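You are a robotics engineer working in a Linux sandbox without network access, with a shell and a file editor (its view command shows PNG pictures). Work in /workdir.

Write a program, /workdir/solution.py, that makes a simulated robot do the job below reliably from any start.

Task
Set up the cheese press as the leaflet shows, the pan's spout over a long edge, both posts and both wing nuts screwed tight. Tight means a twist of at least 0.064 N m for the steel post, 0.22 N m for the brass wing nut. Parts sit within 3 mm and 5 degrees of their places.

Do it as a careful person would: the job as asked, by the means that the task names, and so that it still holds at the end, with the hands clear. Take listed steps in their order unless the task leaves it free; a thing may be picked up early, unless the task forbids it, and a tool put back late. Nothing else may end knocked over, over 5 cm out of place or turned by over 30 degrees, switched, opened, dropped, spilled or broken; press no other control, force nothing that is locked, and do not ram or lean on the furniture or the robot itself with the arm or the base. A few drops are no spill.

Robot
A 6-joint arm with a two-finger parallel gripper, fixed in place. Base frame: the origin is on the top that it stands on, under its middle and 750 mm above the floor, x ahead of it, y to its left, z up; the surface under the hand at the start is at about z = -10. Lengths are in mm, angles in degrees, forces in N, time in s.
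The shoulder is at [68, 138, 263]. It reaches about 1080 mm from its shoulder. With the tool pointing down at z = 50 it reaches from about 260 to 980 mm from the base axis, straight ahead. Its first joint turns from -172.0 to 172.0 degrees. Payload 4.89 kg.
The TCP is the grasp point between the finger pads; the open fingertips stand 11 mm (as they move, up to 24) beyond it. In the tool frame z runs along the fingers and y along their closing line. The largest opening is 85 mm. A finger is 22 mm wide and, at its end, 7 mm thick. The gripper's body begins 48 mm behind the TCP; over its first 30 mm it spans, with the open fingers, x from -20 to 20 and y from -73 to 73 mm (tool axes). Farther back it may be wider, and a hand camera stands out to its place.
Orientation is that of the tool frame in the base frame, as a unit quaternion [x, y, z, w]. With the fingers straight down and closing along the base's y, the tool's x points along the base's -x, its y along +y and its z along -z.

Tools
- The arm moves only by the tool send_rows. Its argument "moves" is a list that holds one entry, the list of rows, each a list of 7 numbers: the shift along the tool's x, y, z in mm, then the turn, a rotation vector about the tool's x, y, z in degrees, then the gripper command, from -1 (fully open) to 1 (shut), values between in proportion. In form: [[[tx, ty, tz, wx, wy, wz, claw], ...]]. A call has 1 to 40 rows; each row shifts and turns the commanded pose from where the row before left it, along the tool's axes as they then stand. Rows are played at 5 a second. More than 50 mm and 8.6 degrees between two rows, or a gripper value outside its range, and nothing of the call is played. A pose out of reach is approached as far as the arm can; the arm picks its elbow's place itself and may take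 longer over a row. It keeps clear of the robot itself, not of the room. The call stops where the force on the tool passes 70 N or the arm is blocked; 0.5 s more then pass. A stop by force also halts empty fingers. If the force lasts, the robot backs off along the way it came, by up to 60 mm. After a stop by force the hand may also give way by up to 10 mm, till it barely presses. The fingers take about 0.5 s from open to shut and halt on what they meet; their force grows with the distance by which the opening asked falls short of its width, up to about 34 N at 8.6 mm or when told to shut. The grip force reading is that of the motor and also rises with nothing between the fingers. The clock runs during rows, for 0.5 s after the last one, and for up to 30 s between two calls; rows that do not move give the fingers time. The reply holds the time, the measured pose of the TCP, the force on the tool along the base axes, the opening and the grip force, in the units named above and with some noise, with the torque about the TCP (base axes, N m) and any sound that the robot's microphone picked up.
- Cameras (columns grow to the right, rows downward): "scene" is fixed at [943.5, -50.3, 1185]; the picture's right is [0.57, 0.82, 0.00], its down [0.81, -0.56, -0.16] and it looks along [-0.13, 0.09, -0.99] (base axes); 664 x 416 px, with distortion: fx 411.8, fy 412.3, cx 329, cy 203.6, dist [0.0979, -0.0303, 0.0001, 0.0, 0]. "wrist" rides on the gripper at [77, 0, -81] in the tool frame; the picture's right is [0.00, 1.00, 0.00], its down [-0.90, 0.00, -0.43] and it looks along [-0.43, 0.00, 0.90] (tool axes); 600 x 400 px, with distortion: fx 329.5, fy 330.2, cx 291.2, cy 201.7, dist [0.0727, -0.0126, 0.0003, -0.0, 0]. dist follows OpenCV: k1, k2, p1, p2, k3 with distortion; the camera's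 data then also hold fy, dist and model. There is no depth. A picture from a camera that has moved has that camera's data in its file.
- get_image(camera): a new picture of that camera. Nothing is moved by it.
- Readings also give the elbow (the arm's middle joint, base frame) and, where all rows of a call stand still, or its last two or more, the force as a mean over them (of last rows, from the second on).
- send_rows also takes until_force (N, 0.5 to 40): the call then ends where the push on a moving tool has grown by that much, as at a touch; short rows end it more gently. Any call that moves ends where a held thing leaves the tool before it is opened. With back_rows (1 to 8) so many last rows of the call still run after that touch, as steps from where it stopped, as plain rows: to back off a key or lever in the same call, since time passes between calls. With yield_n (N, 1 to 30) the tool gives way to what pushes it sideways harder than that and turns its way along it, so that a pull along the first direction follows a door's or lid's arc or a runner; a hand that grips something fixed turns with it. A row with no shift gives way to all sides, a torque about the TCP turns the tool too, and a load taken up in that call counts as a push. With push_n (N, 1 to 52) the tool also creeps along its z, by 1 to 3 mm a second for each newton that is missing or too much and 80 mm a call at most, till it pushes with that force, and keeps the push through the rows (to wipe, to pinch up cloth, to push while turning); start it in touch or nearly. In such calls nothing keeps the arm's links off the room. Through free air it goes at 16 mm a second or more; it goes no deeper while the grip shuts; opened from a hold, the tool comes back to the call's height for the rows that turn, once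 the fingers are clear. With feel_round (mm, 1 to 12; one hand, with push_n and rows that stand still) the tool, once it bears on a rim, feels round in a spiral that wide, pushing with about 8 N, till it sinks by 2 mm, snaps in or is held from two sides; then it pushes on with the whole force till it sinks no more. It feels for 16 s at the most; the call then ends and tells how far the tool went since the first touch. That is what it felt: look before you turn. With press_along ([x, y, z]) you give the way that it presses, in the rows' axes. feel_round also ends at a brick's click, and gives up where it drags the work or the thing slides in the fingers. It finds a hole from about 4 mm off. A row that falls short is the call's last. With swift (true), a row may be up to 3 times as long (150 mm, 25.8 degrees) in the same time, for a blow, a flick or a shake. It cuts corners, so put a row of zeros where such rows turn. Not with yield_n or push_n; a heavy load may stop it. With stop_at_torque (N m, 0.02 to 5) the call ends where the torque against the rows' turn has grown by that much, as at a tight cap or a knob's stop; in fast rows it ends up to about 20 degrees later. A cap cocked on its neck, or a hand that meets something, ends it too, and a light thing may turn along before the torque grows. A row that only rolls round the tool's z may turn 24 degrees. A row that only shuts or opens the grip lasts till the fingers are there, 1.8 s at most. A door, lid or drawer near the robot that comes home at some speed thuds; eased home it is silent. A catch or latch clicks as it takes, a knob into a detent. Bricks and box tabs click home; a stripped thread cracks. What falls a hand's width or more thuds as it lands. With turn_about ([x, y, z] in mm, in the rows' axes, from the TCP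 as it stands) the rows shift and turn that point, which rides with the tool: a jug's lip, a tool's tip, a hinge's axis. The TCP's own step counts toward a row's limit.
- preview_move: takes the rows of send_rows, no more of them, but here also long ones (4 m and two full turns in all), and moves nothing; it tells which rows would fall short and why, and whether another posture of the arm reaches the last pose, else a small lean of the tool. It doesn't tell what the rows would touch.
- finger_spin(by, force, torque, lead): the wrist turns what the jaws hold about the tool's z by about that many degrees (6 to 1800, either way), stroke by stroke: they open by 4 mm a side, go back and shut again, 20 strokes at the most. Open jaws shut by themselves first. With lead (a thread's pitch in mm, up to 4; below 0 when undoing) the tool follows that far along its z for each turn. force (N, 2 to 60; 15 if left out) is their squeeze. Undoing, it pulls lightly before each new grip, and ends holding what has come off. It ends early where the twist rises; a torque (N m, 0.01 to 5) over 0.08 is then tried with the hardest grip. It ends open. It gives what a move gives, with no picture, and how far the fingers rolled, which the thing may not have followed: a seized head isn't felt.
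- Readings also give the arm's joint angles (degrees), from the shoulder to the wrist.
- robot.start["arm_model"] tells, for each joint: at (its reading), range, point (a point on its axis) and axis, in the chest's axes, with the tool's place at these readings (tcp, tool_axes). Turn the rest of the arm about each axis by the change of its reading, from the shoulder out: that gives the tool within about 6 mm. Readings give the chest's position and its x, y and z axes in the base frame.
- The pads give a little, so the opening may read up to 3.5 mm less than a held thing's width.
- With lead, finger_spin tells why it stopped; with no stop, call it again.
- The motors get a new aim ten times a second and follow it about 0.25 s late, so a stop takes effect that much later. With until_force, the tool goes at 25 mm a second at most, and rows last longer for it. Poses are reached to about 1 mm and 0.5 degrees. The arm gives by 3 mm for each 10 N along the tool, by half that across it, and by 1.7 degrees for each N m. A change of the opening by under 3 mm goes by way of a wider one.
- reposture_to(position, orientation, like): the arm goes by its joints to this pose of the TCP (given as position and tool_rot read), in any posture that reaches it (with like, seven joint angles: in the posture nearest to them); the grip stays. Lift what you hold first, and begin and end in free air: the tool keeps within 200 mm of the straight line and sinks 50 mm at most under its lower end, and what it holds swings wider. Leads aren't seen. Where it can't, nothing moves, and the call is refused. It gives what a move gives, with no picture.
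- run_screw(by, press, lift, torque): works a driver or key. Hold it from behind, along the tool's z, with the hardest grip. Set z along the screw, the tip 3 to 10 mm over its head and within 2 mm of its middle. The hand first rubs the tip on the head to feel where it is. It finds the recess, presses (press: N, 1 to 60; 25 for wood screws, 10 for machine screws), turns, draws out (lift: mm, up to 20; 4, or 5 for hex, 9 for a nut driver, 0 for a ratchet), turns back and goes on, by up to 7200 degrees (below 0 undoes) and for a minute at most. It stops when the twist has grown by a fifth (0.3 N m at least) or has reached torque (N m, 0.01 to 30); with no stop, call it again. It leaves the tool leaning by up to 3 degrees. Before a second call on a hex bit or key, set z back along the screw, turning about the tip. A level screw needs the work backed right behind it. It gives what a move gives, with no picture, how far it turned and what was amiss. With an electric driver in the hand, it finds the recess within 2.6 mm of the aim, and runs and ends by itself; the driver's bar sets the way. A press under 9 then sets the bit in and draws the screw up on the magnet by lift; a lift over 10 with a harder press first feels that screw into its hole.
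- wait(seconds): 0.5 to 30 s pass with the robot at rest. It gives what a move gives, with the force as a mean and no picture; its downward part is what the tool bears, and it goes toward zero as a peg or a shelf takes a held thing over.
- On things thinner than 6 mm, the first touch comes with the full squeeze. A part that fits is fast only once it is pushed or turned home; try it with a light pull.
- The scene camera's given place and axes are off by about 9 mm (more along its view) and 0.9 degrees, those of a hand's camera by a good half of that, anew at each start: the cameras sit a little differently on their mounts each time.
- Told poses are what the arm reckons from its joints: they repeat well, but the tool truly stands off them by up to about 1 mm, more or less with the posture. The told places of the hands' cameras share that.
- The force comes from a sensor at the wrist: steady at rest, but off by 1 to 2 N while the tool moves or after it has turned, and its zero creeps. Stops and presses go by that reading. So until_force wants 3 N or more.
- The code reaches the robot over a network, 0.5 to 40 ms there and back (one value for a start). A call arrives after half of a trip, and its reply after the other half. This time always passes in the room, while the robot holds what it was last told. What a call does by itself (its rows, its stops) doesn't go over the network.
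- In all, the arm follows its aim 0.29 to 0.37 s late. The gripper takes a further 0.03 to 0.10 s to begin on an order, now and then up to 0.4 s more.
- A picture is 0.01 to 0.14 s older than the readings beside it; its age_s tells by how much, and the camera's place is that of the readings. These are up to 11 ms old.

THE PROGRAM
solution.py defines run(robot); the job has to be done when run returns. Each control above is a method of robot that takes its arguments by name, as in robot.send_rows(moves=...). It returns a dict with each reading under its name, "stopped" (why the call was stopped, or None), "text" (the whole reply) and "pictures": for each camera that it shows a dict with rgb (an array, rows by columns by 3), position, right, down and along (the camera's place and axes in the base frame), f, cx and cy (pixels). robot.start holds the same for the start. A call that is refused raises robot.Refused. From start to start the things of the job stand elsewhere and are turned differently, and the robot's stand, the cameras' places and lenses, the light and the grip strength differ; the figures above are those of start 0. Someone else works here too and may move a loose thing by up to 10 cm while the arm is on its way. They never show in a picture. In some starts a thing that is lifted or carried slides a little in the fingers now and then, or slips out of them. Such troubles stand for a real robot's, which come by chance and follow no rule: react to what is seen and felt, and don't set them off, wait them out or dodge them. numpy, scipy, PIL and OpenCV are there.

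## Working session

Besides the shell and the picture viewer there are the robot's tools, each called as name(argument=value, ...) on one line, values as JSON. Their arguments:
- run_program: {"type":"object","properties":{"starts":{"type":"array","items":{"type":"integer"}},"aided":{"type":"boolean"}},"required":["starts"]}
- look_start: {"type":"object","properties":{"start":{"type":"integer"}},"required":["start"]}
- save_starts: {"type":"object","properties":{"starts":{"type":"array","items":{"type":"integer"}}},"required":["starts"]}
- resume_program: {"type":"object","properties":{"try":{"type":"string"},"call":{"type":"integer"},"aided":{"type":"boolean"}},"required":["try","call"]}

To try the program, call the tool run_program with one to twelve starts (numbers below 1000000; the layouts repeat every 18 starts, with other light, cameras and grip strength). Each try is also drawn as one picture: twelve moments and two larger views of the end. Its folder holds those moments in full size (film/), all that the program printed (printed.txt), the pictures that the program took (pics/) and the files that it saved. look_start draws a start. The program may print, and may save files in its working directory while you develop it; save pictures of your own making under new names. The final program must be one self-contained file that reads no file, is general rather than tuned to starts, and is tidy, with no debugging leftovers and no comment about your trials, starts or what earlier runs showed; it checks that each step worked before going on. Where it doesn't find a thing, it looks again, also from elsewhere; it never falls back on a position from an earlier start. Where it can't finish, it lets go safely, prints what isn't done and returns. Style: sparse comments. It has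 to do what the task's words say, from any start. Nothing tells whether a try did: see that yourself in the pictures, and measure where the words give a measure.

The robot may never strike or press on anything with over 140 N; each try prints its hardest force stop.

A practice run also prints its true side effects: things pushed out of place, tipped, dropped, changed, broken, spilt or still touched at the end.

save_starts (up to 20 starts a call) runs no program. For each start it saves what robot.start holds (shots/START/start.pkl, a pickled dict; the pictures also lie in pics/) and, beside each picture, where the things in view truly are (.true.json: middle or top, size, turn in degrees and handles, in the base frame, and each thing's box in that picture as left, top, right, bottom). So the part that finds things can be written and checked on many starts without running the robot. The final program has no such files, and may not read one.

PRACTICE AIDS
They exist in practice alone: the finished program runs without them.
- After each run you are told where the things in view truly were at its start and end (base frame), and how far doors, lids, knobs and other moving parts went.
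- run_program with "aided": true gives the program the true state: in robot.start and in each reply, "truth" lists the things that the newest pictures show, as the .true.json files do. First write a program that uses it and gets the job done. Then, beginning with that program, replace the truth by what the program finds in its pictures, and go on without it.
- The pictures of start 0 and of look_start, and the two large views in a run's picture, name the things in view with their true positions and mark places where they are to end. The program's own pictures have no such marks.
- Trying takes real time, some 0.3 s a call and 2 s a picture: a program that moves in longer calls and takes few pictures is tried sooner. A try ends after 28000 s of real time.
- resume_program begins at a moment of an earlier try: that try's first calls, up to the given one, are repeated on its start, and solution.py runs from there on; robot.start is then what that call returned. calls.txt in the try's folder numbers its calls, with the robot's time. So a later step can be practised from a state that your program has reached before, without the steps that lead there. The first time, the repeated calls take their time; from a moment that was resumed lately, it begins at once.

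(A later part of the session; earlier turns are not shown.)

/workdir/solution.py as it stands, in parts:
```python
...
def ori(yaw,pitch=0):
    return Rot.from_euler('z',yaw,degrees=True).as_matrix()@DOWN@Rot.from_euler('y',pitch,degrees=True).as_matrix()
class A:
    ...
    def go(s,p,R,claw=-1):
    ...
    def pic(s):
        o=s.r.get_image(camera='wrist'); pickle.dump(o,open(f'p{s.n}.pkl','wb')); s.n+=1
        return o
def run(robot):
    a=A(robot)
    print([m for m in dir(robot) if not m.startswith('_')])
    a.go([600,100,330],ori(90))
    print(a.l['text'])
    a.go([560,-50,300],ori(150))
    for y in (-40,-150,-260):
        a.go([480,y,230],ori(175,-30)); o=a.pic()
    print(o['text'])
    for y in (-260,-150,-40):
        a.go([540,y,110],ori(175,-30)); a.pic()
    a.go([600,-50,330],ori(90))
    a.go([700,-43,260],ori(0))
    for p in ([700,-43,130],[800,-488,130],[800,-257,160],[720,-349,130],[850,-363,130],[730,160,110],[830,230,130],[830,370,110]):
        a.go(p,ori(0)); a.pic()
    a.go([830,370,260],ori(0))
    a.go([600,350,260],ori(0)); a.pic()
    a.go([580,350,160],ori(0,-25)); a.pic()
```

run_program(starts=[0], aided=true)

```text
start 0: the program ran to its end; ended at 38 s after 37 calls; force stops 0; side effects: none; picture: runs/002_start0/film.png
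truly, at the start (base frame, mm): marble press bed middle [710.0, -43.0, 9.0], turned 95.0 degrees; drip pan middle [821.0, -488.0, 8.0], turned 95.0 degrees; cheese mold middle [813.0, -257.0, 33.0], turned 95.0 degrees; follower disc middle [716.0, -349.0, 15.0], turned 95.0 degrees; pusher block middle [848.0, -363.0, 21.0], turned 95.0 degrees; maple press bar middle [868.0, 230.0, 14.0], turned 90.0 degrees; coil spring middle [745.0, 130.0, 14.0], turned 90.0 degrees; coil spring middle [745.0, 185.0, 14.0], turned 90.0 degrees; walnut yoke middle [804.0, 230.0, 12.0], turned 90.0 degrees; brass washer middle [866.0, 393.0, 8.0], turned 90.0 degrees; brass washer middle [806.0, 393.0, 8.0], turned 90.0 degrees; steel post middle [678.0, 310.0, 91.0], turned 90.0 degrees; brass wing nut middle [745.0, 255.0, 9.0], turned 90.0 degrees; steel post middle [678.0, 390.0, 91.0], turned 90.0 degrees; brass wing nut middle [745.0, 340.0, 9.0], turned 90.0 degrees; cheese press leaflet middle [361.0, -150.0, 123.0], turned 90.0 degrees
truly, at the end (base frame, mm): marble press bed middle [710.0, -43.0, 9.0], turned 95.0 degrees; drip pan middle [821.0, -488.0, 8.0], turned 95.0 degrees; cheese mold middle [813.0, -257.0, 33.0], turned 95.0 degrees; follower disc middle [716.0, -349.0, 15.0], turned 95.0 degrees; pusher block middle [848.0, -363.0, 21.0], turned 95.0 degrees; maple press bar middle [868.0, 230.0, 14.0], turned 90.0 degrees; coil spring middle [745.0, 130.0, 14.0], turned 90.0 degrees; coil spring middle [745.0, 185.0, 14.0], turned 90.0 degrees; walnut yoke middle [804.0, 230.0, 12.0], turned 90.0 degrees; brass washer middle [866.0, 393.0, 8.0], turned 90.0 degrees; brass washer middle [806.0, 393.0, 8.0], turned 90.0 degrees; steel post middle [678.0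, 310.0, 91.0], turned 90.0 degrees; brass wing nut middle [745.0, 255.0, 9.0], turned 90.0 degrees; steel post middle [678.0, 390.0, 91.0], turned 90.0 degrees; brass wing nut middle [745.0, 340.0, 9.0], turned 90.0 degrees; press parts board middle [773.0, 265.0, 0.0], turned 90.0 degrees
, 329.8] [-3.6, 7.9, 0.0, 98.7, 106.2, 90.0, -93.7] None 3.1 []
time_s: 3.1
position: [600.2, 99.6, 329.8]
tool_rot: [0.708, -0.707, -0.002, 0.002]
contact_force: [-0.4, -1.3, 2.6]
torque: [0.17, -0.04, 0.02]
opening: 85.3
finger_force: 0.1
joint angles: [-3.6, 7.9, 0.0, 98.7, 106.2, 90.0, -93.7]
elbow: [119.0, 2.9, 684.0]
joints allow a turn about the tool's z of: [260.0, -80.0]
chest position: [0.0, 0.0, 263.0]
chest axes: [[1.0, 0.0, 0.0], [0.0, 1.0, 0.0], [0.0, 0.0, 1.0]]
go [560. -50. 300.] [559.9, -49.9, 299.5] [-21.3, 2.6, 0.0, 109.4, 112.3, 89.8, -171.3] None 5.3 []
go [480. -40. 230.] [544.6, -46.3, 286.1] [-21.0, 4.2, 0.0, 108.3, 106.9, 90.9, -175.4] None 6.3 []
go [ 480. -150.  230.] [544.0, -47.3, 284.9] [-21.2, 4.4, 0.0, 108.2, 106.5, 90.8, -175.6] None 7.1 []
go [ 480. -260.  230.] [543.8, -49.5, 283.8] [-21.2, 4.8, 0.0, 107.8, 105.9, 91.1, -175.6] None 8.0 []
taken
go [ 540. -260.  110.] [543.5, -51.6, 280.7] [-21.3, 5.1, 0.0, 107.9, 106.2, 91.6, -175.1] None 8.8 []
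go [ 540. -150.  110.] [543.6, -52.9, 276.6] [-21.2, 5.8, 0.0, 107.7, 106.0, 92.0, -175.4] None 9.7 []
go [540. -40. 110.] [544.6, -50.9, 265.8] [-20.8, 7.3, 0.0, 107.4, 105.7, 92.2, -175.5] None 10.5 []
go [600. -50. 330.] [600.2, -49.7, 329.3] [-19.6, 7.0, 0.0, 99.7, 106.4, 89.9, -109.6] None 13.0 []
go [700. -43. 260.] [700.6, -43.0, 260.0] [-15.8, 23.1, 0.0, 89.7, 112.9, 90.3, -15.6] None 16.0 []
go [700. -43. 130.] [699.4, -42.5, 129.5] [-16.0, 32.1, 0.0, 97.9, 130.1, 89.8, -15.9] None 17.4 []
go [ 800. -488.  130.] [799.1, -488.5, 131.2] [-42.2, 66.2, 0.0, 32.9, 99.0, 90.0, -42.2] None 20.6 []
go [ 800. -257.  160.] [800.5, -256.3, 159.2] [-28.8, 47.0, 0.0, 65.8, 112.8, 90.3, -28.8] None 22.5 []
go [ 720. -349.  130.] [720.1, -349.3, 130.8] [-38.3, 44.0, 0.0, 76.0, 120.0, 89.6, -38.3] None 23.9 []
go [ 850. -363.  130.] [849.9, -362.2, 128.6] [-33.6, 62.6, 0.0, 40.3, 102.6, 89.9, -33.5] None 25.4 []
go [730. 160. 110.] [731.6, 159.0, 107.9] [2.1, 39.3, 0.0, 88.7, 127.8, 90.1, 2.2] None 29.7 []
go [830. 230. 130.] [829.4, 229.9, 130.4] [7.1, 51.3, 0.0, 62.2, 113.6, 90.3, 7.2] None 31.1 []
go [830. 370. 110.] [829.2, 370.6, 111.1] [16.8, 60.4, 0.0, 47.4, 108.0, 90.4, 16.9] None 32.6 []
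go [830. 370. 260.] [830.6, 368.4, 259.1] [16.4, 55.9, 0.0, 34.1, 89.8, 89.5, 15.9] None 34.9 []
go [600. 350. 260.] [599.7, 351.3, 258.6] [21.0, 23.3, 0.0, 89.7, 113.2, 90.0, 21.1] None 36.7 []
go [580. 350. 160.] [580.1, 349.4, 161.1] [25.8, 26.2, 0.0, 114.4, 163.3, 100.8, 23.7] None 38.1 []
```

```bash
cd /workdir; ls runs/002_start0 runs/002_start0/pics; cat runs/002_start0/calls.txt | head -5; head -3 runs/002_start0/printed.txt
cat > mont.py <<'EOF'
import sys,cv2,numpy as np
def mont(files,out,cols=2,s=1):
    ims=[cv2.imread(f) if isinstance(f,str) else f for f in files]
    ims=[cv2.resize(i,None,fx=s,fy=s,interpolation=cv2.INTER_CUBIC if s>1 else cv2.INTER_AREA) for i in ims]
    h=max(i.shape[0] for i in ims);w=max(i.shape[1] for i in ims)
    ims=[np.pad(i,((0,h-i.shape[0]),(0,w-i.shape[1]),(0,0))) for i in ims]
    while len(ims)%cols: ims.append(ims[0]*0)
    cv2.imwrite(out,np.vstack([np.hstack(ims[i:i+cols]) for i in range(0,len(ims),cols)]))
if __name__=='__main__': mont(sys.argv[4:],sys.argv[1],int(sys.argv[2]),float(sys.argv[3]))
EOF
python3 - <<'EOF'
import pickle
from mont import mont
L=[pickle.load(open(f'runs/002_start0/p{i}.pkl','rb')) for i in range(16)]
print(L[6].keys()); print(L[6]['truth'])
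ims=[l['pictures']['wrist']['rgb'][:,:,::-1] for l in L]
mont(ims[6:10],'v/a.png',2,1.3); mont(ims[10:16],'v/b.png',2,1.3)
EOF
python3 - <<'EOF'
s=open('/workdir/solution.py').read()
s=s[:s.index('def run')]+'''def run(robot):
    a=A(robot)
    a.go([600,100,330],ori(-60))
    a.go([560,-150,330],ori(-175))
    for y in (-60,-150,-250):
        a.go([440,y,230],ori(-180,-25)); o=a.pic()
    for y in (-260,-150,-50):
        a.go([520,y,110],ori(-180,-25)); a.pic()
'''
open('/workdir/solution.py','w').write(s)
EOF
```

```text
runs/002_start0:
calls.txt
film
film.png
p0.pkl
p1.pkl
p10.pkl
p11.pkl
p12.pkl
p13.pkl
p14.pkl
p15.pkl
p2.pkl
p3.pkl
p4.pkl
p5.pkl
p6.pkl
p7.pkl
p8.pkl
p9.pkl
pics
printed.txt
solution.py

runs/002_start0/pics:
000_scene.json
000_scene.png
000_wrist.json
000_wrist.png
005_wrist.json
005_wrist.png
007_wrist.json
007_wrist.png
009_wrist.json
009_wrist.png
011_wrist.json
011_wrist.png
013_wrist.json
013_wrist.png
016_wrist.json
016_wrist.png
021_wrist.json
021_wrist.png
023_wrist.json
023_wrist.png
026_wrist.json
026_wrist.png
028_wrist.json
028_wrist.png
030_wrist.json
030_wrist.png
033_wrist.json
033_wrist.png
035_wrist.json
035_wrist.png
037_wrist.json
037_wrist.png
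041_wrist.json
041_wrist.png
043_wrist.json
043_wrist.png
1 3.1 s send_rows
2 5.3 s send_rows
3 6.3 s send_rows
4 6.3 s get_image
5 7.1 s send_rows
['Refused', 'start']
go [600. 100. 330.] [600.2, 99.6, 329.8] [-3.6, 7.9, 0.0, 98.7, 106.2, 90.0, -93.7] None 3.1 []
time_s: 3.1
dict_keys(['stopped', 'text', 'taken', 'truth', 'pictures'])
[{'name': 'marble press bed', 'centre': [710.0, -43.0, 9.0], 'size': [250.0, 150.0, 38.0], 'yaw': 95.0, 'tilt': 0, 'foot_top_z': [-10.0, 28.0]}, {'name': 'drip pan', 'centre': [821.0, -488.0, 8.0], 'size': [130.0, 153.0, 20.0], 'yaw': 95.0, 'tilt': 0, 'foot_top_z': [-2.0, 18.0]}, {'name': 'cheese mold', 'centre': [813.0, -257.0, 33.0], 'size': [100.0, 100.0, 70.0], 'yaw': 95.0, 'tilt': 0, 'foot_top_z': [-2.0, 68.0]}, {'name': 'follower disc', 'centre': [716.0, -349.0, 15.0], 'size': [92.0, 92.0, 34.0], 'yaw': 95.0, 'tilt': 0, 'foot_top_z': [-2.0, 32.0]}, {'name': 'pusher block', 'centre': [848.0, -363.0, 21.0], 'size': [48.0, 48.0, 45.0], 'yaw': 95.0, 'tilt': 0, 'foot_top_z': [-2.0, 43.0]}, {'name': 'maple press bar', 'centre': [868.0, 230.0, 14.0], 'size': [230.0, 36.0, 16.0], 'yaw': 90.0, 'tilt': 0, 'foot_top_z': [6.0, 22.0]}, {'name': 'coil spring', 'centre': [745.0, 130.0, 14.0], 'size': [20.0, 20.0, 32.0], 'yaw': 90.0, 'tilt': 0, 'foot_top_z': [-2.0, 30.0]}, {'name': 'coil spring', 'centre': [745.0, 185.0, 14.0], 'size': [20.0, 20.0, 32.0], 'yaw': 90.0, 'tilt': 0, 'foot_top_z': [-2.0, 30.0]}, {'name': 'walnut yoke', 'centre': [804.0, 230.0, 12.0], 'size': [230.0, 30.0, 12.0], 'yaw': 90.0, 'tilt': 0, 'foot_top_z': [6.0, 18.0]}, {'name': 'brass washer', 'centre': [866.0, 393.0, 8.0], 'size': [26.0, 26.0, 5.0], 'yaw': 90.0, 'tilt': 0, 'foot_top_z': [5.0, 10.0]}, {'name': 'brass washer', 'centre': [806.0, 393.0, 8.0], 'size': [26.0, 26.0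, 5.0], 'yaw': 90.0, 'tilt': 0, 'foot_top_z': [5.0, 10.0]}, {'name': 'steel post', 'centre': [678.0, 310.0, 91.0], 'size': [20.0, 20.0, 185.0], 'yaw': 90.0, 'tilt': 0, 'foot_top_z': [-2.0, 183.0]}, {'name': 'brass wing nut', 'centre': [745.0, 255.0, 9.0], 'size': [45.0, 19.0, 22.0], 'yaw': 90.0, 'tilt': 0, 'foot_top_z': [-2.0, 20.0]}, {'name': 'steel post', 'centre': [678.0, 390.0, 91.0], 'size': [20.0, 20.0, 185.0], 'yaw': 90.0, 'tilt': 0, 'foot_top_z': [-2.0, 183.0]}, {'name': 'brass wing nut', 'centre': [745.0, 340.0, 9.0], 'size': [45.0, 19.0, 22.0], 'yaw': 90.0, 'tilt': 0, 'foot_top_z': [-2.0, 20.0]}, {'name': 'press parts board', 'centre': [773.0, 265.0, 0.0], 'size': [320.0, 240.0, 20.0], 'yaw': 90.0, 'tilt': 0, 'foot_top_z': [-10.0, 10.0]}]
```

run_program(starts=[0], aided=true)

```text
start 0: the program ran to its end; ended at 14 s after 14 calls; force stops 0; side effects: none; picture: runs/003_start0/film.png
truly, at the start (base frame, mm): marble press bed middle [710.0, -43.0, 9.0], turned 95.0 degrees; drip pan middle [821.0, -488.0, 8.0], turned 95.0 degrees; cheese mold middle [813.0, -257.0, 33.0], turned 95.0 degrees; follower disc middle [716.0, -349.0, 15.0], turned 95.0 degrees; pusher block middle [848.0, -363.0, 21.0], turned 95.0 degrees; maple press bar middle [868.0, 230.0, 14.0], turned 90.0 degrees; coil spring middle [745.0, 130.0, 14.0], turned 90.0 degrees; coil spring middle [745.0, 185.0, 14.0], turned 90.0 degrees; walnut yoke middle [804.0, 230.0, 12.0], turned 90.0 degrees; brass washer middle [866.0, 393.0, 8.0], turned 90.0 degrees; brass washer middle [806.0, 393.0, 8.0], turned 90.0 degrees; steel post middle [678.0, 310.0, 91.0], turned 90.0 degrees; brass wing nut middle [745.0, 255.0, 9.0], turned 90.0 degrees;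 steel post middle [678.0, 390.0, 91.0], turned 90.0 degrees; brass wing nut middle [745.0, 340.0, 9.0], turned 90.0 degrees; cheese press leaflet middle [361.0, -150.0, 123.0], turned 90.0 degrees
truly, at the end (base frame, mm): marble press bed middle [710.0, -43.0, 9.0], turned 95.0 degrees; drip pan middle [821.0, -488.0, 8.0], turned 95.0 degrees; cheese mold middle [813.0, -257.0, 33.0], turned 95.0 degrees; follower disc middle [716.0, -349.0, 15.0], turned 95.0 degrees; pusher block middle [848.0, -363.0, 21.0], turned 95.0 degrees; maple press bar middle [868.0, 230.0, 14.0], turned 90.0 degrees; coil spring middle [745.0, 130.0, 14.0], turned 90.0 degrees; coil spring middle [745.0, 185.0, 14.0], turned 90.0 degrees; walnut yoke middle [804.0, 230.0, 12.0], turned 90.0 degrees; brass washer middle [866.0, 393.0, 8.0], turned 90.0 degrees; brass washer middle [806.0, 393.0, 8.0], turned 90.0 degrees; steel post middle [678.0, 310.0, 91.0], turned 90.0 degrees; brass wing nut middle [745.0, 255.0, 9.0], turned 90.0 degrees; steel post middle [678.0, 390.0, 91.0], turned 90.0 degrees; brass wing nut middle [745.0, 340.0, 9.0], turned 90.0 degrees; cheese press leaflet middle [361.0, -150.0, 123.0], turned 90.0 degrees
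go [600. 100. 330.] [600.3, 99.6, 330.3] [-3.7, 7.8, 0.0, 98.6, 106.2, 89.9, 56.3] None 2.2 []
go [ 560. -150.  330.] [560.3, -150.1, 329.6] [-31.7, 4.0, 0.0, 103.2, 107.4, 89.8, 143.4] None 5.9 []
go [440. -60. 230.] [439.4, -59.8, 229.9] [-23.0, 4.9, 0.0, 115.4, 97.1, 99.6, 158.7] None 7.5 []
go [ 440. -150.  230.] [440.1, -150.4, 230.4] [-32.8, 7.6, 0.0, 112.8, 98.8, 103.1, 149.6] None 8.7 []
go [ 440. -250.  230.] [438.9, -250.0, 230.2] [-41.8, 12.3, 0.0, 107.6, 100.9, 106.2, 141.5] None 10.0 []
go [ 520. -260.  110.] [520.3, -259.5, 109.9] [-37.1, 31.3, 0.0, 100.6, 111.3, 105.1, 145.6] None 11.4 []
go [ 520. -150.  110.] [519.7, -149.4, 109.9] [-28.2, 27.0, 0.0, 107.5, 112.3, 101.5, 153.7] None 12.7 []
go [520. -50. 110.] [519.4, -50.7, 111.1] [-18.9, 24.9, 0.0, 110.2, 111.5, 97.8, 162.9] None 13.9 []
```

View /workdir/v/a.png

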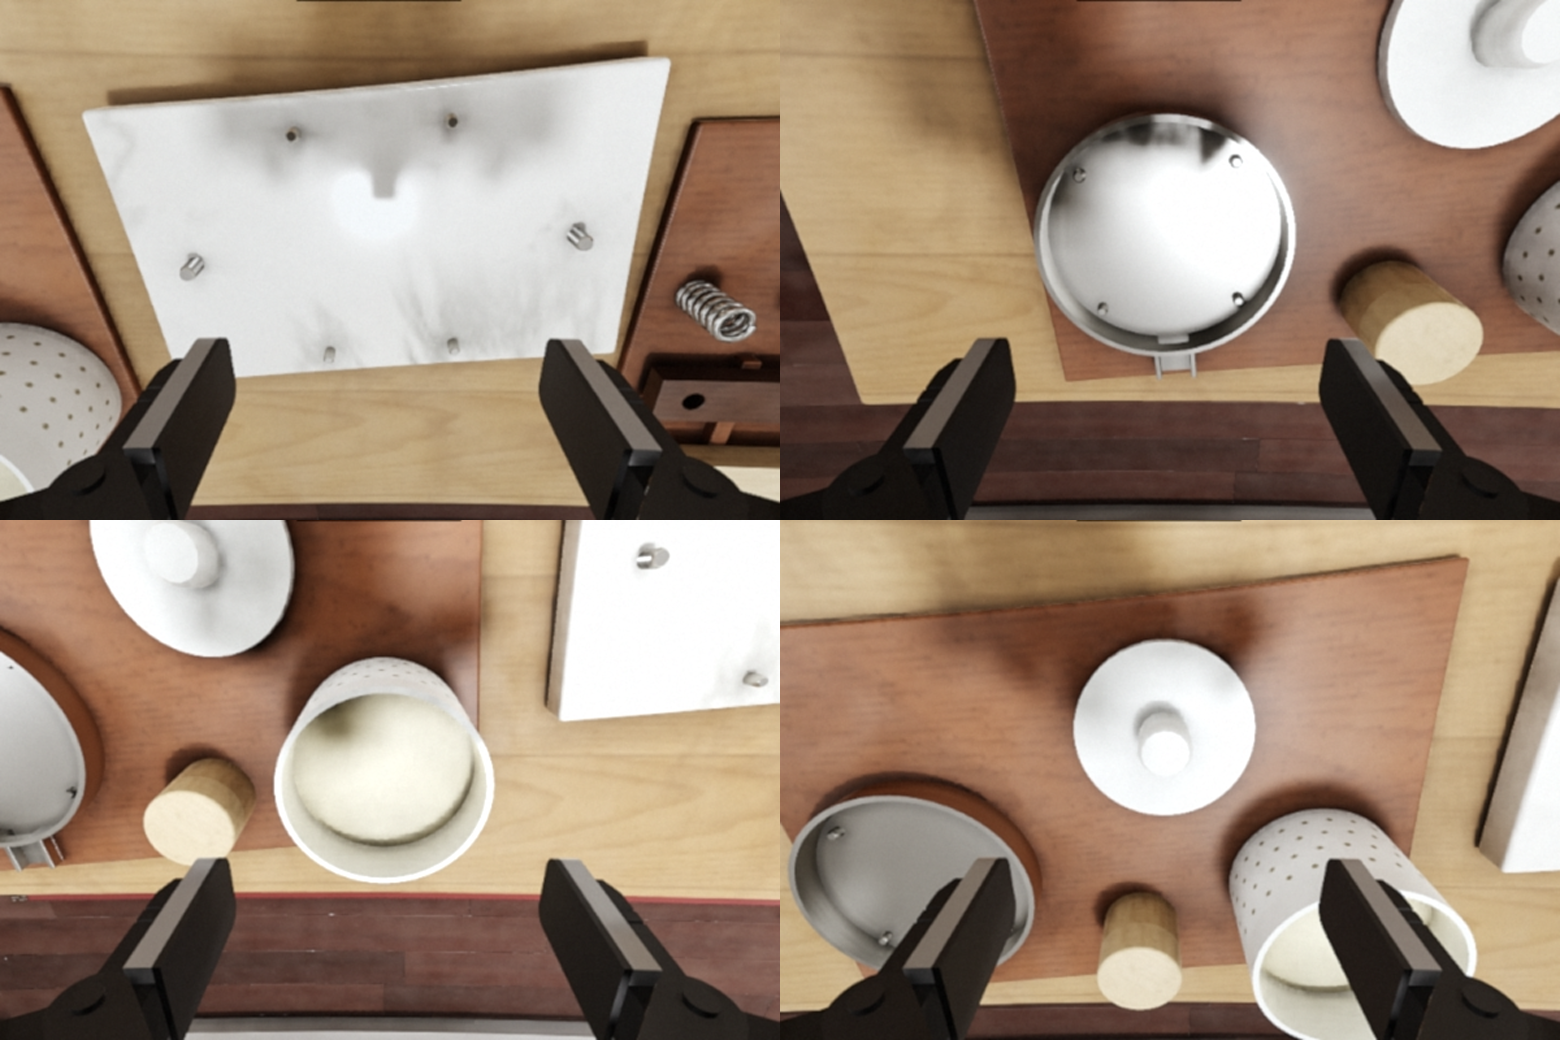

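View /workdir/v/b.png

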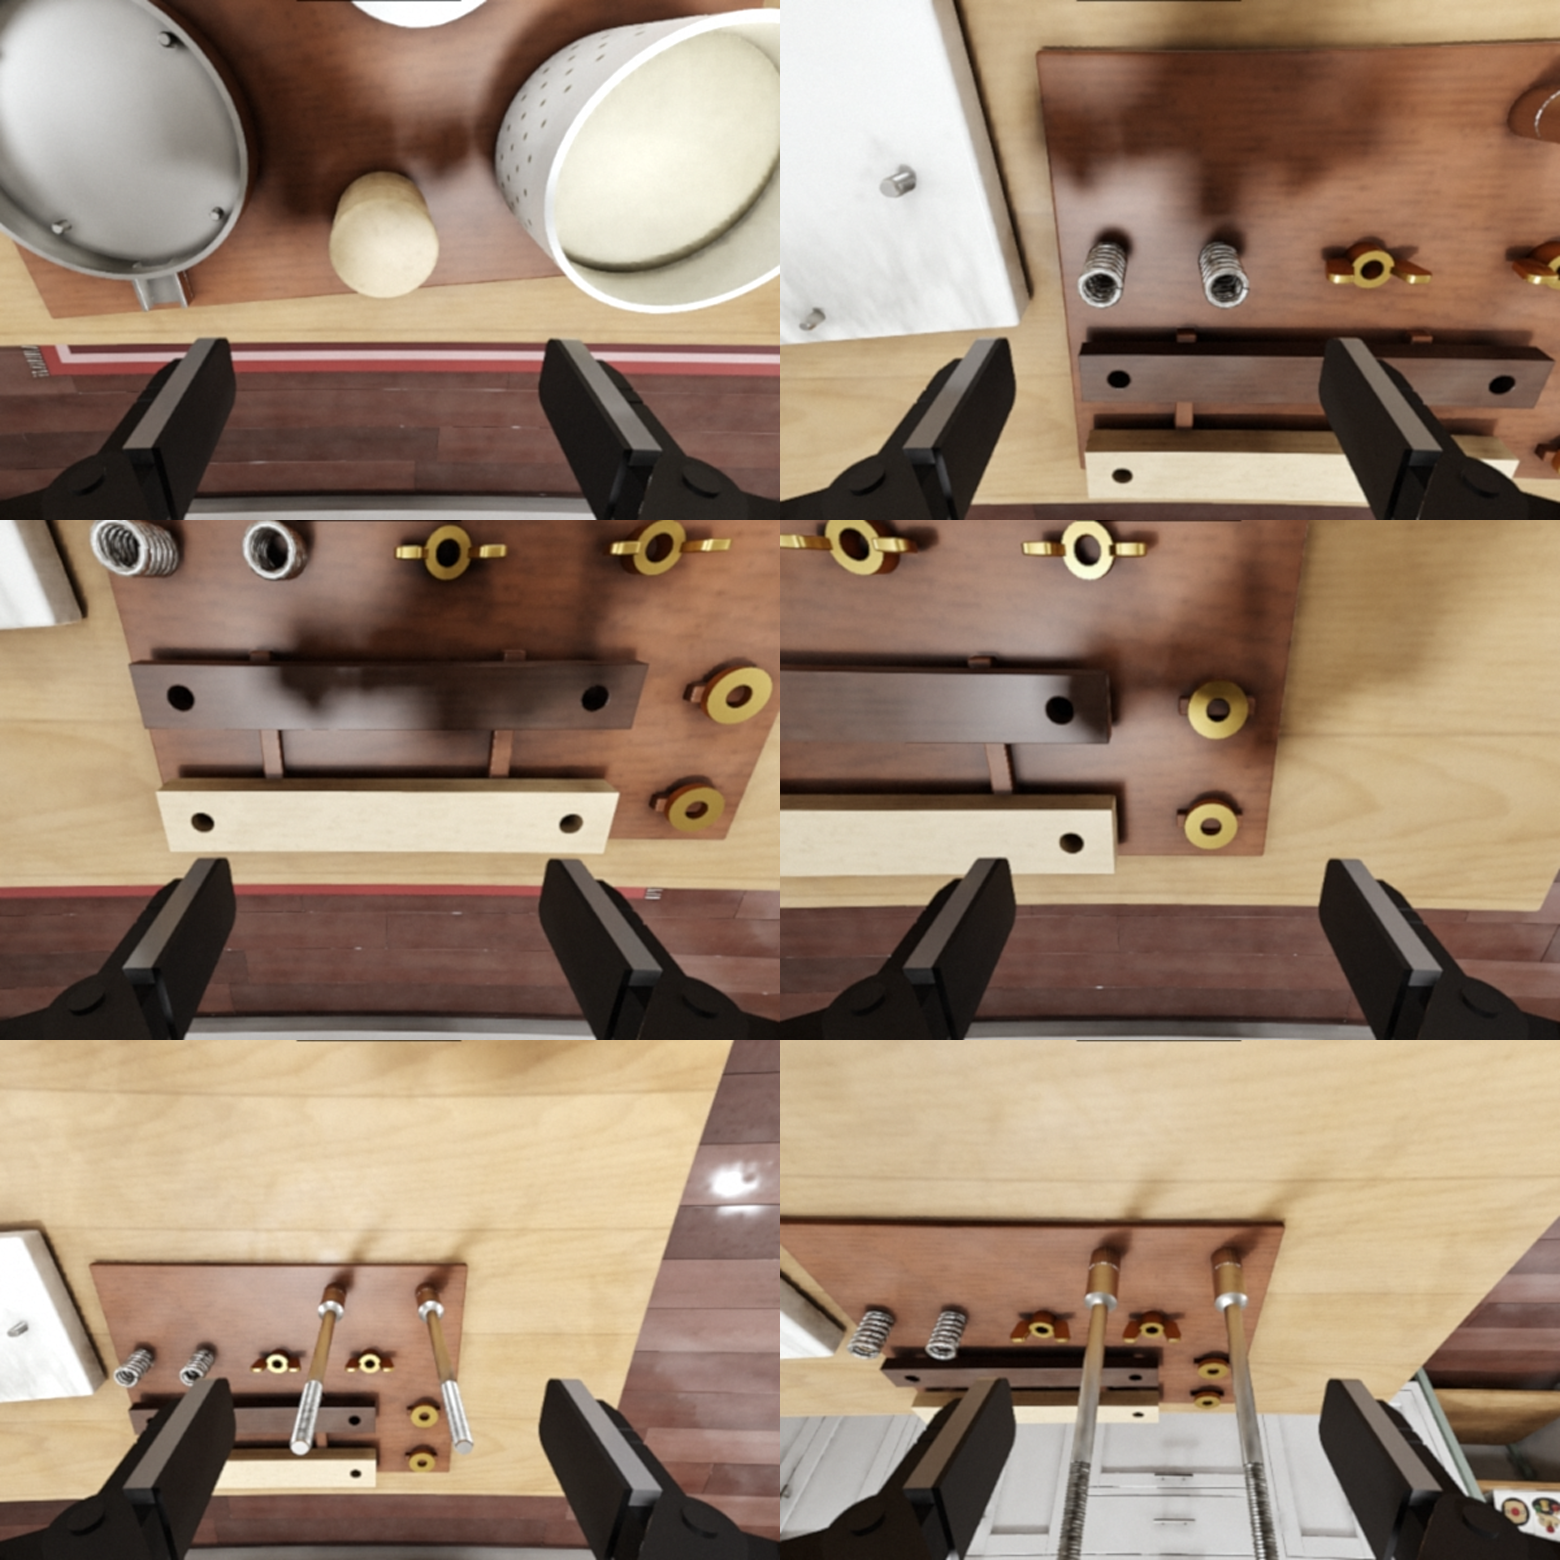

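```bash
cd /workdir; python3 - <<'EOF'
import pickle
from mont import mont
L=[pickle.load(open(f'runs/003_start0/p{i}.pkl','rb')) for i in range(6)]
ims=[l['pictures']['wrist']['rgb'][::-1,::-1,::-1].copy() for l in L]
mont([ims[2],ims[0],ims[3],ims[5]],'v/a.png',2,1.6)
EOF
```

```text
(no output)
```

View /workdir/v/a.png

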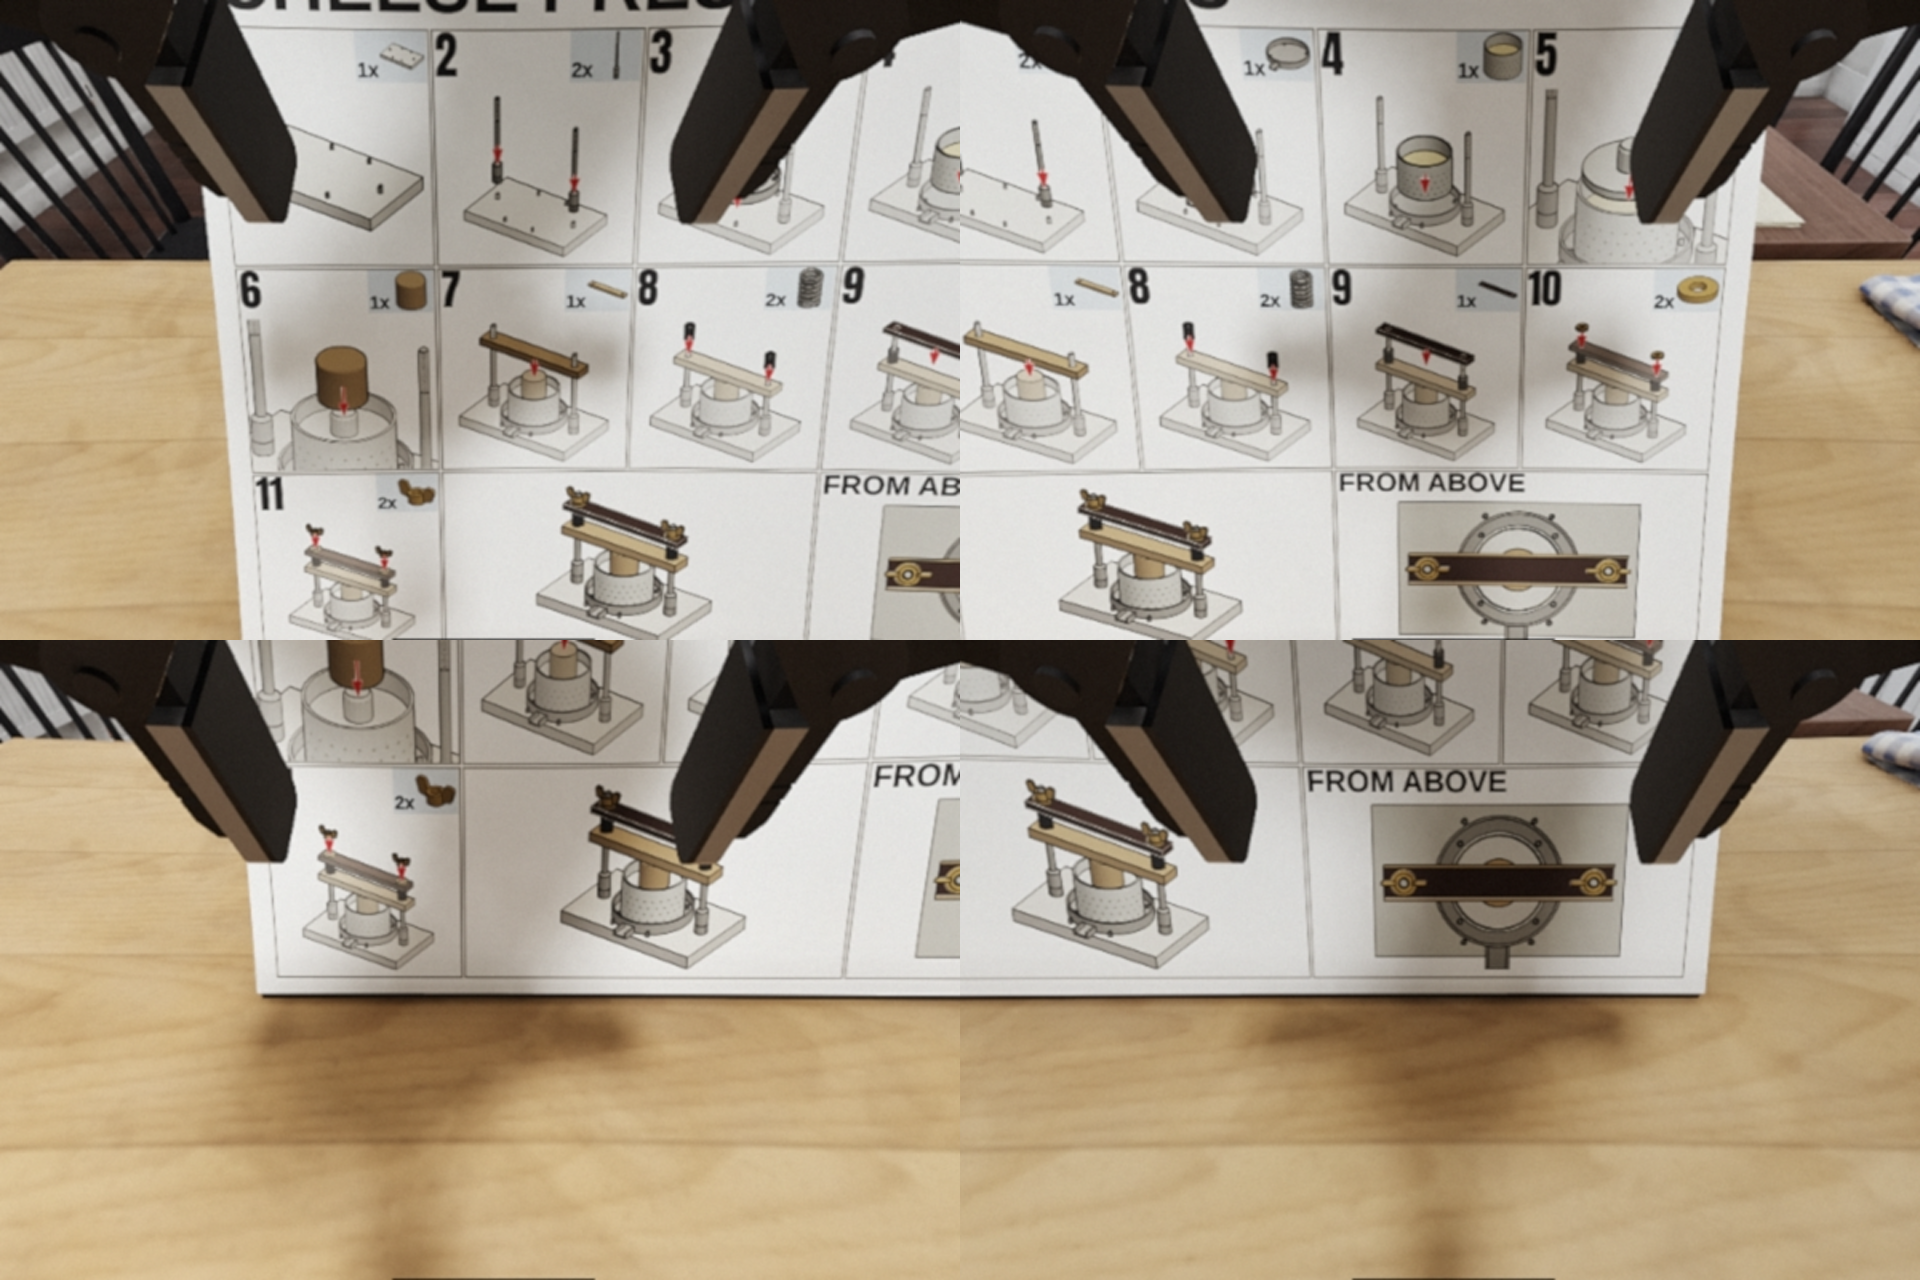

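```bash
cd /workdir
cat > lib0.py <<'EOF'
import numpy as np, pickle, time, os
from scipy.spatial.transform import Rotation as Rot
np.set_printoptions(precision=2,suppress=True,linewidth=200)
DOWN=np.diag([-1.,1,-1])
def ori(yaw,pitch=0,roll=0):
    return Rot.from_euler('z',yaw,degrees=True).as_matrix()@DOWN@Rot.from_euler('y',pitch,degrees=True).as_matrix()@Rot.from_euler('x',roll,degrees=True).as_matrix()
def claw(w): return float(np.clip(1-2*w/85,-1,1))
class A:
    def __init__(s,r): s.r=r; s.l=r.start; s.n=0; s.sync(); s.c=claw(s.l['opening']) if s.l['finger_force']<5 else 1
    def pose(s): return np.array(s.l['position']),Rot.from_quat(s.l['tool_rot']).as_matrix()
    def sync(s): s.p,s.R=s.pose()
    def show(s,tag):
        p,R=s.pose(); l=s.l
        extra={k:v for k,v in l.items() if k not in ('text','truth','pictures','position','tool_rot','contact_force','torque','opening','finger_force','joint angles','elbow','chest position','chest axes','time_s',"joints allow a turn about the tool's z of") and v is not None}
        print(tag,l['time_s'],p,'e',p-s.p,Rot.from_matrix(R@s.R.T).as_rotvec(degrees=True),'F',l['contact_force'],l['torque'],'o',l['opening'],l['finger_force'],extra)
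    def go(s,p,R=None,c=None,step=40,hold=0,tag='go',**kw):
        if c is not None: s.c=c
        R=s.R if R is None else R
        p0,R0=s.p,s.R; p=np.array(p,float)
        w=Rot.from_matrix(R0.T@R).as_rotvec(degrees=True)
        n=int(max(1,np.ceil(np.linalg.norm(p-p0)/step),np.ceil(np.linalg.norm(w)/8)))
        rows=[];Rc=R0
        for i in range(n):
            rows.append([*(Rc.T@(p-p0)/n),*(w/n),s.c]); Rc=Rc@Rot.from_rotvec(w/n,degrees=True).as_matrix()
        rows+=[[0]*6+[s.c]]*hold
        s.l=s.r.send_rows(moves=[[list(map(float,r)) for r in rows]],**kw)
        s.p,s.R=p,R
        if tag: s.show(tag)
        if s.l['stopped'] or 'push_n' in kw or 'yield_n' in kw: s.sync()
    def wait(s,t=0.5):
        s.l=s.r.wait(seconds=t); s.show('wait')
    def pic(s,cam='wrist'):
        o=s.r.get_image(camera=cam); o['last']={k:v for k,v in s.l.items() if k!='pictures'}; pickle.dump(o,open(f'p{s.n}.pkl','wb')); s.n+=1
        return o
EOF
cat lib0.py > solution.py; cat >> solution.py <<'EOF'
def run(robot):
    a=A(robot)
    print(os.getcwd(), os.path.exists('/workdir/lib0.py'))
    a.go([600,100,330],ori(0)); a.wait(); a.wait(); a.wait(2)
    a.go([700,-43,200],ori(0)); a.wait(); a.wait()
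    def look(t,yaw,pitch,d):
        R=ori(yaw,pitch); al=R@[-.43,0,.903]
        p=np.array(t)-al*d-R@[77,0,-81]
        a.go(p,R,hold=2,tag='L'); a.pic()
    for yaw,pitch,d in [(0,0,260),(0,25,230),(60,0,260),(120,10,260),(30,-25,280),(-60,10,260),(-120,0,260),(-180,10,260),(-90,25,330),(0,-25,230)]:
        look([710,-43,16],yaw,pitch,d)
    for w in (60,40,25,10,0,85):
        a.go(a.p,c=claw(w),tag='grip'); a.pic()
    for t,d in [([821,-488,8],200),([813,-257,60],200),([716,-349,15],200),([848,-363,30],200),([745,157,14],180),([745,297,9],180),([836,230,14],200),([836,393,8],170)]:
        a.go([a.p[0]*0+800,a.p[1],230],tag='');a.go([800,t[1],230],ori(0,-10),tag='')
        if t[1]<0 or t[0]>800:
            for yaw,pitch in [(0,5),(-80,-10),(80,-10)]: look(t,yaw,pitch,d)
        else:
            a.go([800,t[1],230],ori(90,0),tag='')
            for yaw,pitch in [(150,5),(170,-20),(120,-10)]: look(t,yaw,pitch,d)
EOF
```

```text
(no output)
```

run_program(starts=[0], aided=true)

```text
start 0: the program ran to its end; ended at 156 s after 105 calls; force stops 0; side effects: none; picture: runs/004_start0/film.png
truly, at the start (base frame, mm): marble press bed middle [710.0, -43.0, 9.0], turned 95.0 degrees; drip pan middle [821.0, -488.0, 8.0], turned 95.0 degrees; cheese mold middle [813.0, -257.0, 33.0], turned 95.0 degrees; follower disc middle [716.0, -349.0, 15.0], turned 95.0 degrees; pusher block middle [848.0, -363.0, 21.0], turned 95.0 degrees; maple press bar middle [868.0, 230.0, 14.0], turned 90.0 degrees; coil spring middle [745.0, 130.0, 14.0], turned 90.0 degrees; coil spring middle [745.0, 185.0, 14.0], turned 90.0 degrees; walnut yoke middle [804.0, 230.0, 12.0], turned 90.0 degrees; brass washer middle [866.0, 393.0, 8.0], turned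 90.0 degrees; brass washer middle [806.0, 393.0, 8.0], turned 90.0 degrees; steel post middle [678.0, 310.0, 91.0], turned 90.0 degrees; brass wing nut middle [745.0, 255.0, 9.0], turned 90.0 degrees; steel post middle [678.0, 390.0, 91.0], turned 90.0 degrees; brass wing nut middle [745.0, 340.0, 9.0], turned 90.0 degrees; cheese press leaflet middle [361.0, -150.0, 123.0], turned 90.0 degrees
truly, at the end (base frame, mm): marble press bed middle [710.0, -43.0, 9.0], turned 95.0 degrees; drip pan middle [821.0, -488.0, 8.0], turned 95.0 degrees; cheese mold middle [723.0, -305.0, 33.0], turned 134.0 degrees; follower disc middle [691.0, -394.0, 15.0], turned 96.0 degrees; pusher block middle [848.0, -363.0, 21.0], turned 95.0 degrees; maple press bar middle [868.0, 230.0, 14.0], turned 90.0 degrees; walnut yoke middle [804.0, 230.0, 12.0], turned 90.0 degrees; brass washer middle [866.0, 393.0, 8.0], turned 90.0 degrees; brass washer middle [806.0, 393.0, 8.0], turned 90.0 degrees; steel post middle [678.0, 310.0, 91.0], turned 90.0 degrees; brass wing nut middle [745.0, 255.0, 9.0], turned 90.0 degrees; steel post middle [678.0, 390.0, 91.0], turned 90.0 degrees; brass wing nut middle [745.0, 340.0, 9.0], turned 90.0 degrees; press parts board middle [773.0, 265.0, 0.0], turned 90.0 degrees
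.7] e [133.92   5.7  -34.53] [ -1.33  -2.92 -13.81] F [-0.7, -1.1, 3.3] [0.09, -0.09, 0.04] o 85.3 0.0 {'mean force': [-0.6, -1.1, 3.18], 'hardest press of base, trunk or arm so far': '42 N'}
L 124.6 [959.3 305.9 150.4] e [220.11   5.55  60.14] [  12.52   -7.67 -106.8 ] F [-0.9, -0.1, 1.2] [0.03, -0.09, 0.04] o 85.3 0.0 {'out of reach, approached as far as the arm can': 'row 3 (row 3: joint 3 at its end (1 is at the shoulder); short by 10.0 mm and 4.0 degrees)', 'hardest press of base, trunk or arm so far': '42 N'}
L 126.5 [943.1 276.7 141.4] e [170.27 -15.39  55.91] [  12.45   -7.86 -106.81] F [-1.5, 1.0, 1.5] [-0.18, -0.09, -0.06] o 85.3 0.0 {'mean force': [-1.91, 1.21, 1.81], 'hardest press of base, trunk or arm so far': '42 N'}
L 129.0 [940.2 298.4 145.3] e [187.92  14.    56.07] [  12.55   -7.97 -106.67] F [-1.6, 1.1, -0.1] [-0.13, -0.22, -0.04] o 85.3 0.0 {'mean force': [-1.49, 0.88, -0.21], 'hardest press of base, trunk or arm so far': '42 N'}
L 136.0 [859.9 234.8 151.5] e [24.19  4.8  37.49] [  12.69   -7.7  -106.83] F [0.4, 1.4, -2.5] [-0.15, -0.04, -0.06] o 85.3 0.1 {'mean force': [0.64, 1.58, -2.69], 'hardest press of base, trunk or arm so far': '42 N'}
L 138.4 [880.1 231.6 153.5] e [ 48.64 -24.16  42.98] [ 14.86  -8.93 -88.45] F [0.6, 1.6, -3.5] [-0.21, 0.02, -0.05] o 85.3 0.0 {'out of reach, approached as far as the arm can': 'row 9 (row 9: joint 6 at its end (1 is at the shoulder); short by 1.0 mm and 4.0 degrees)', 'hardest press of base, trunk or arm so far': '42 N'}
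L 143.5 [830.6 231.1 139.4] e [-0.86 26.86 28.88] [ 14.77  -9.3  -88.38] F [-1.5, 1.5, -0.7] [-0.17, -0.22, -0.06] o 85.3 0.1 {'mean force': [-1.29, 1.6, -0.95], 'hardest press of base, trunk or arm so far': '42 N'}
L 149.3 [1013.   219.8  156.9] e [ 166.8  -173.2    77.01] [ 14.12  -9.72 -83.4 ] F [0.4, 1.7, -2.5] [-0.17, -0.05, -0.08] o 85.3 0.1 {'mean force': [0.34, 1.8, -2.77], 'hardest press of base, trunk or arm so far': '42 N'}
L 150.8 [1012.8  222.4  157. ] e [ 178.32 -179.22   76.91] [ 18.68 -12.86 -23.97] F [1.0, 1.5, -2.8] [-0.14, 0.04, -0.07] o 85.3 0.0 {'out of reach, approached as far as the arm can': 'row 4 (row 4: joint 3 at its end (1 is at the shoulder); short by 3.0 mm and 7.0 degrees)', 'hardest press of base, trunk or arm so far': '42 N'}
L 155.8 [1006.3  207.6  150.9] e [ 171.82 -176.78   70.81] [ 18.43 -13.08 -23.87] F [-1.9, 0.9, 1.2] [-0.15, -0.16, -0.1] o 85.3 0.0 {'mean force': [-1.89, 1.01, 1.1], 'hardest press of base, trunk or arm so far': '42 N'}
```

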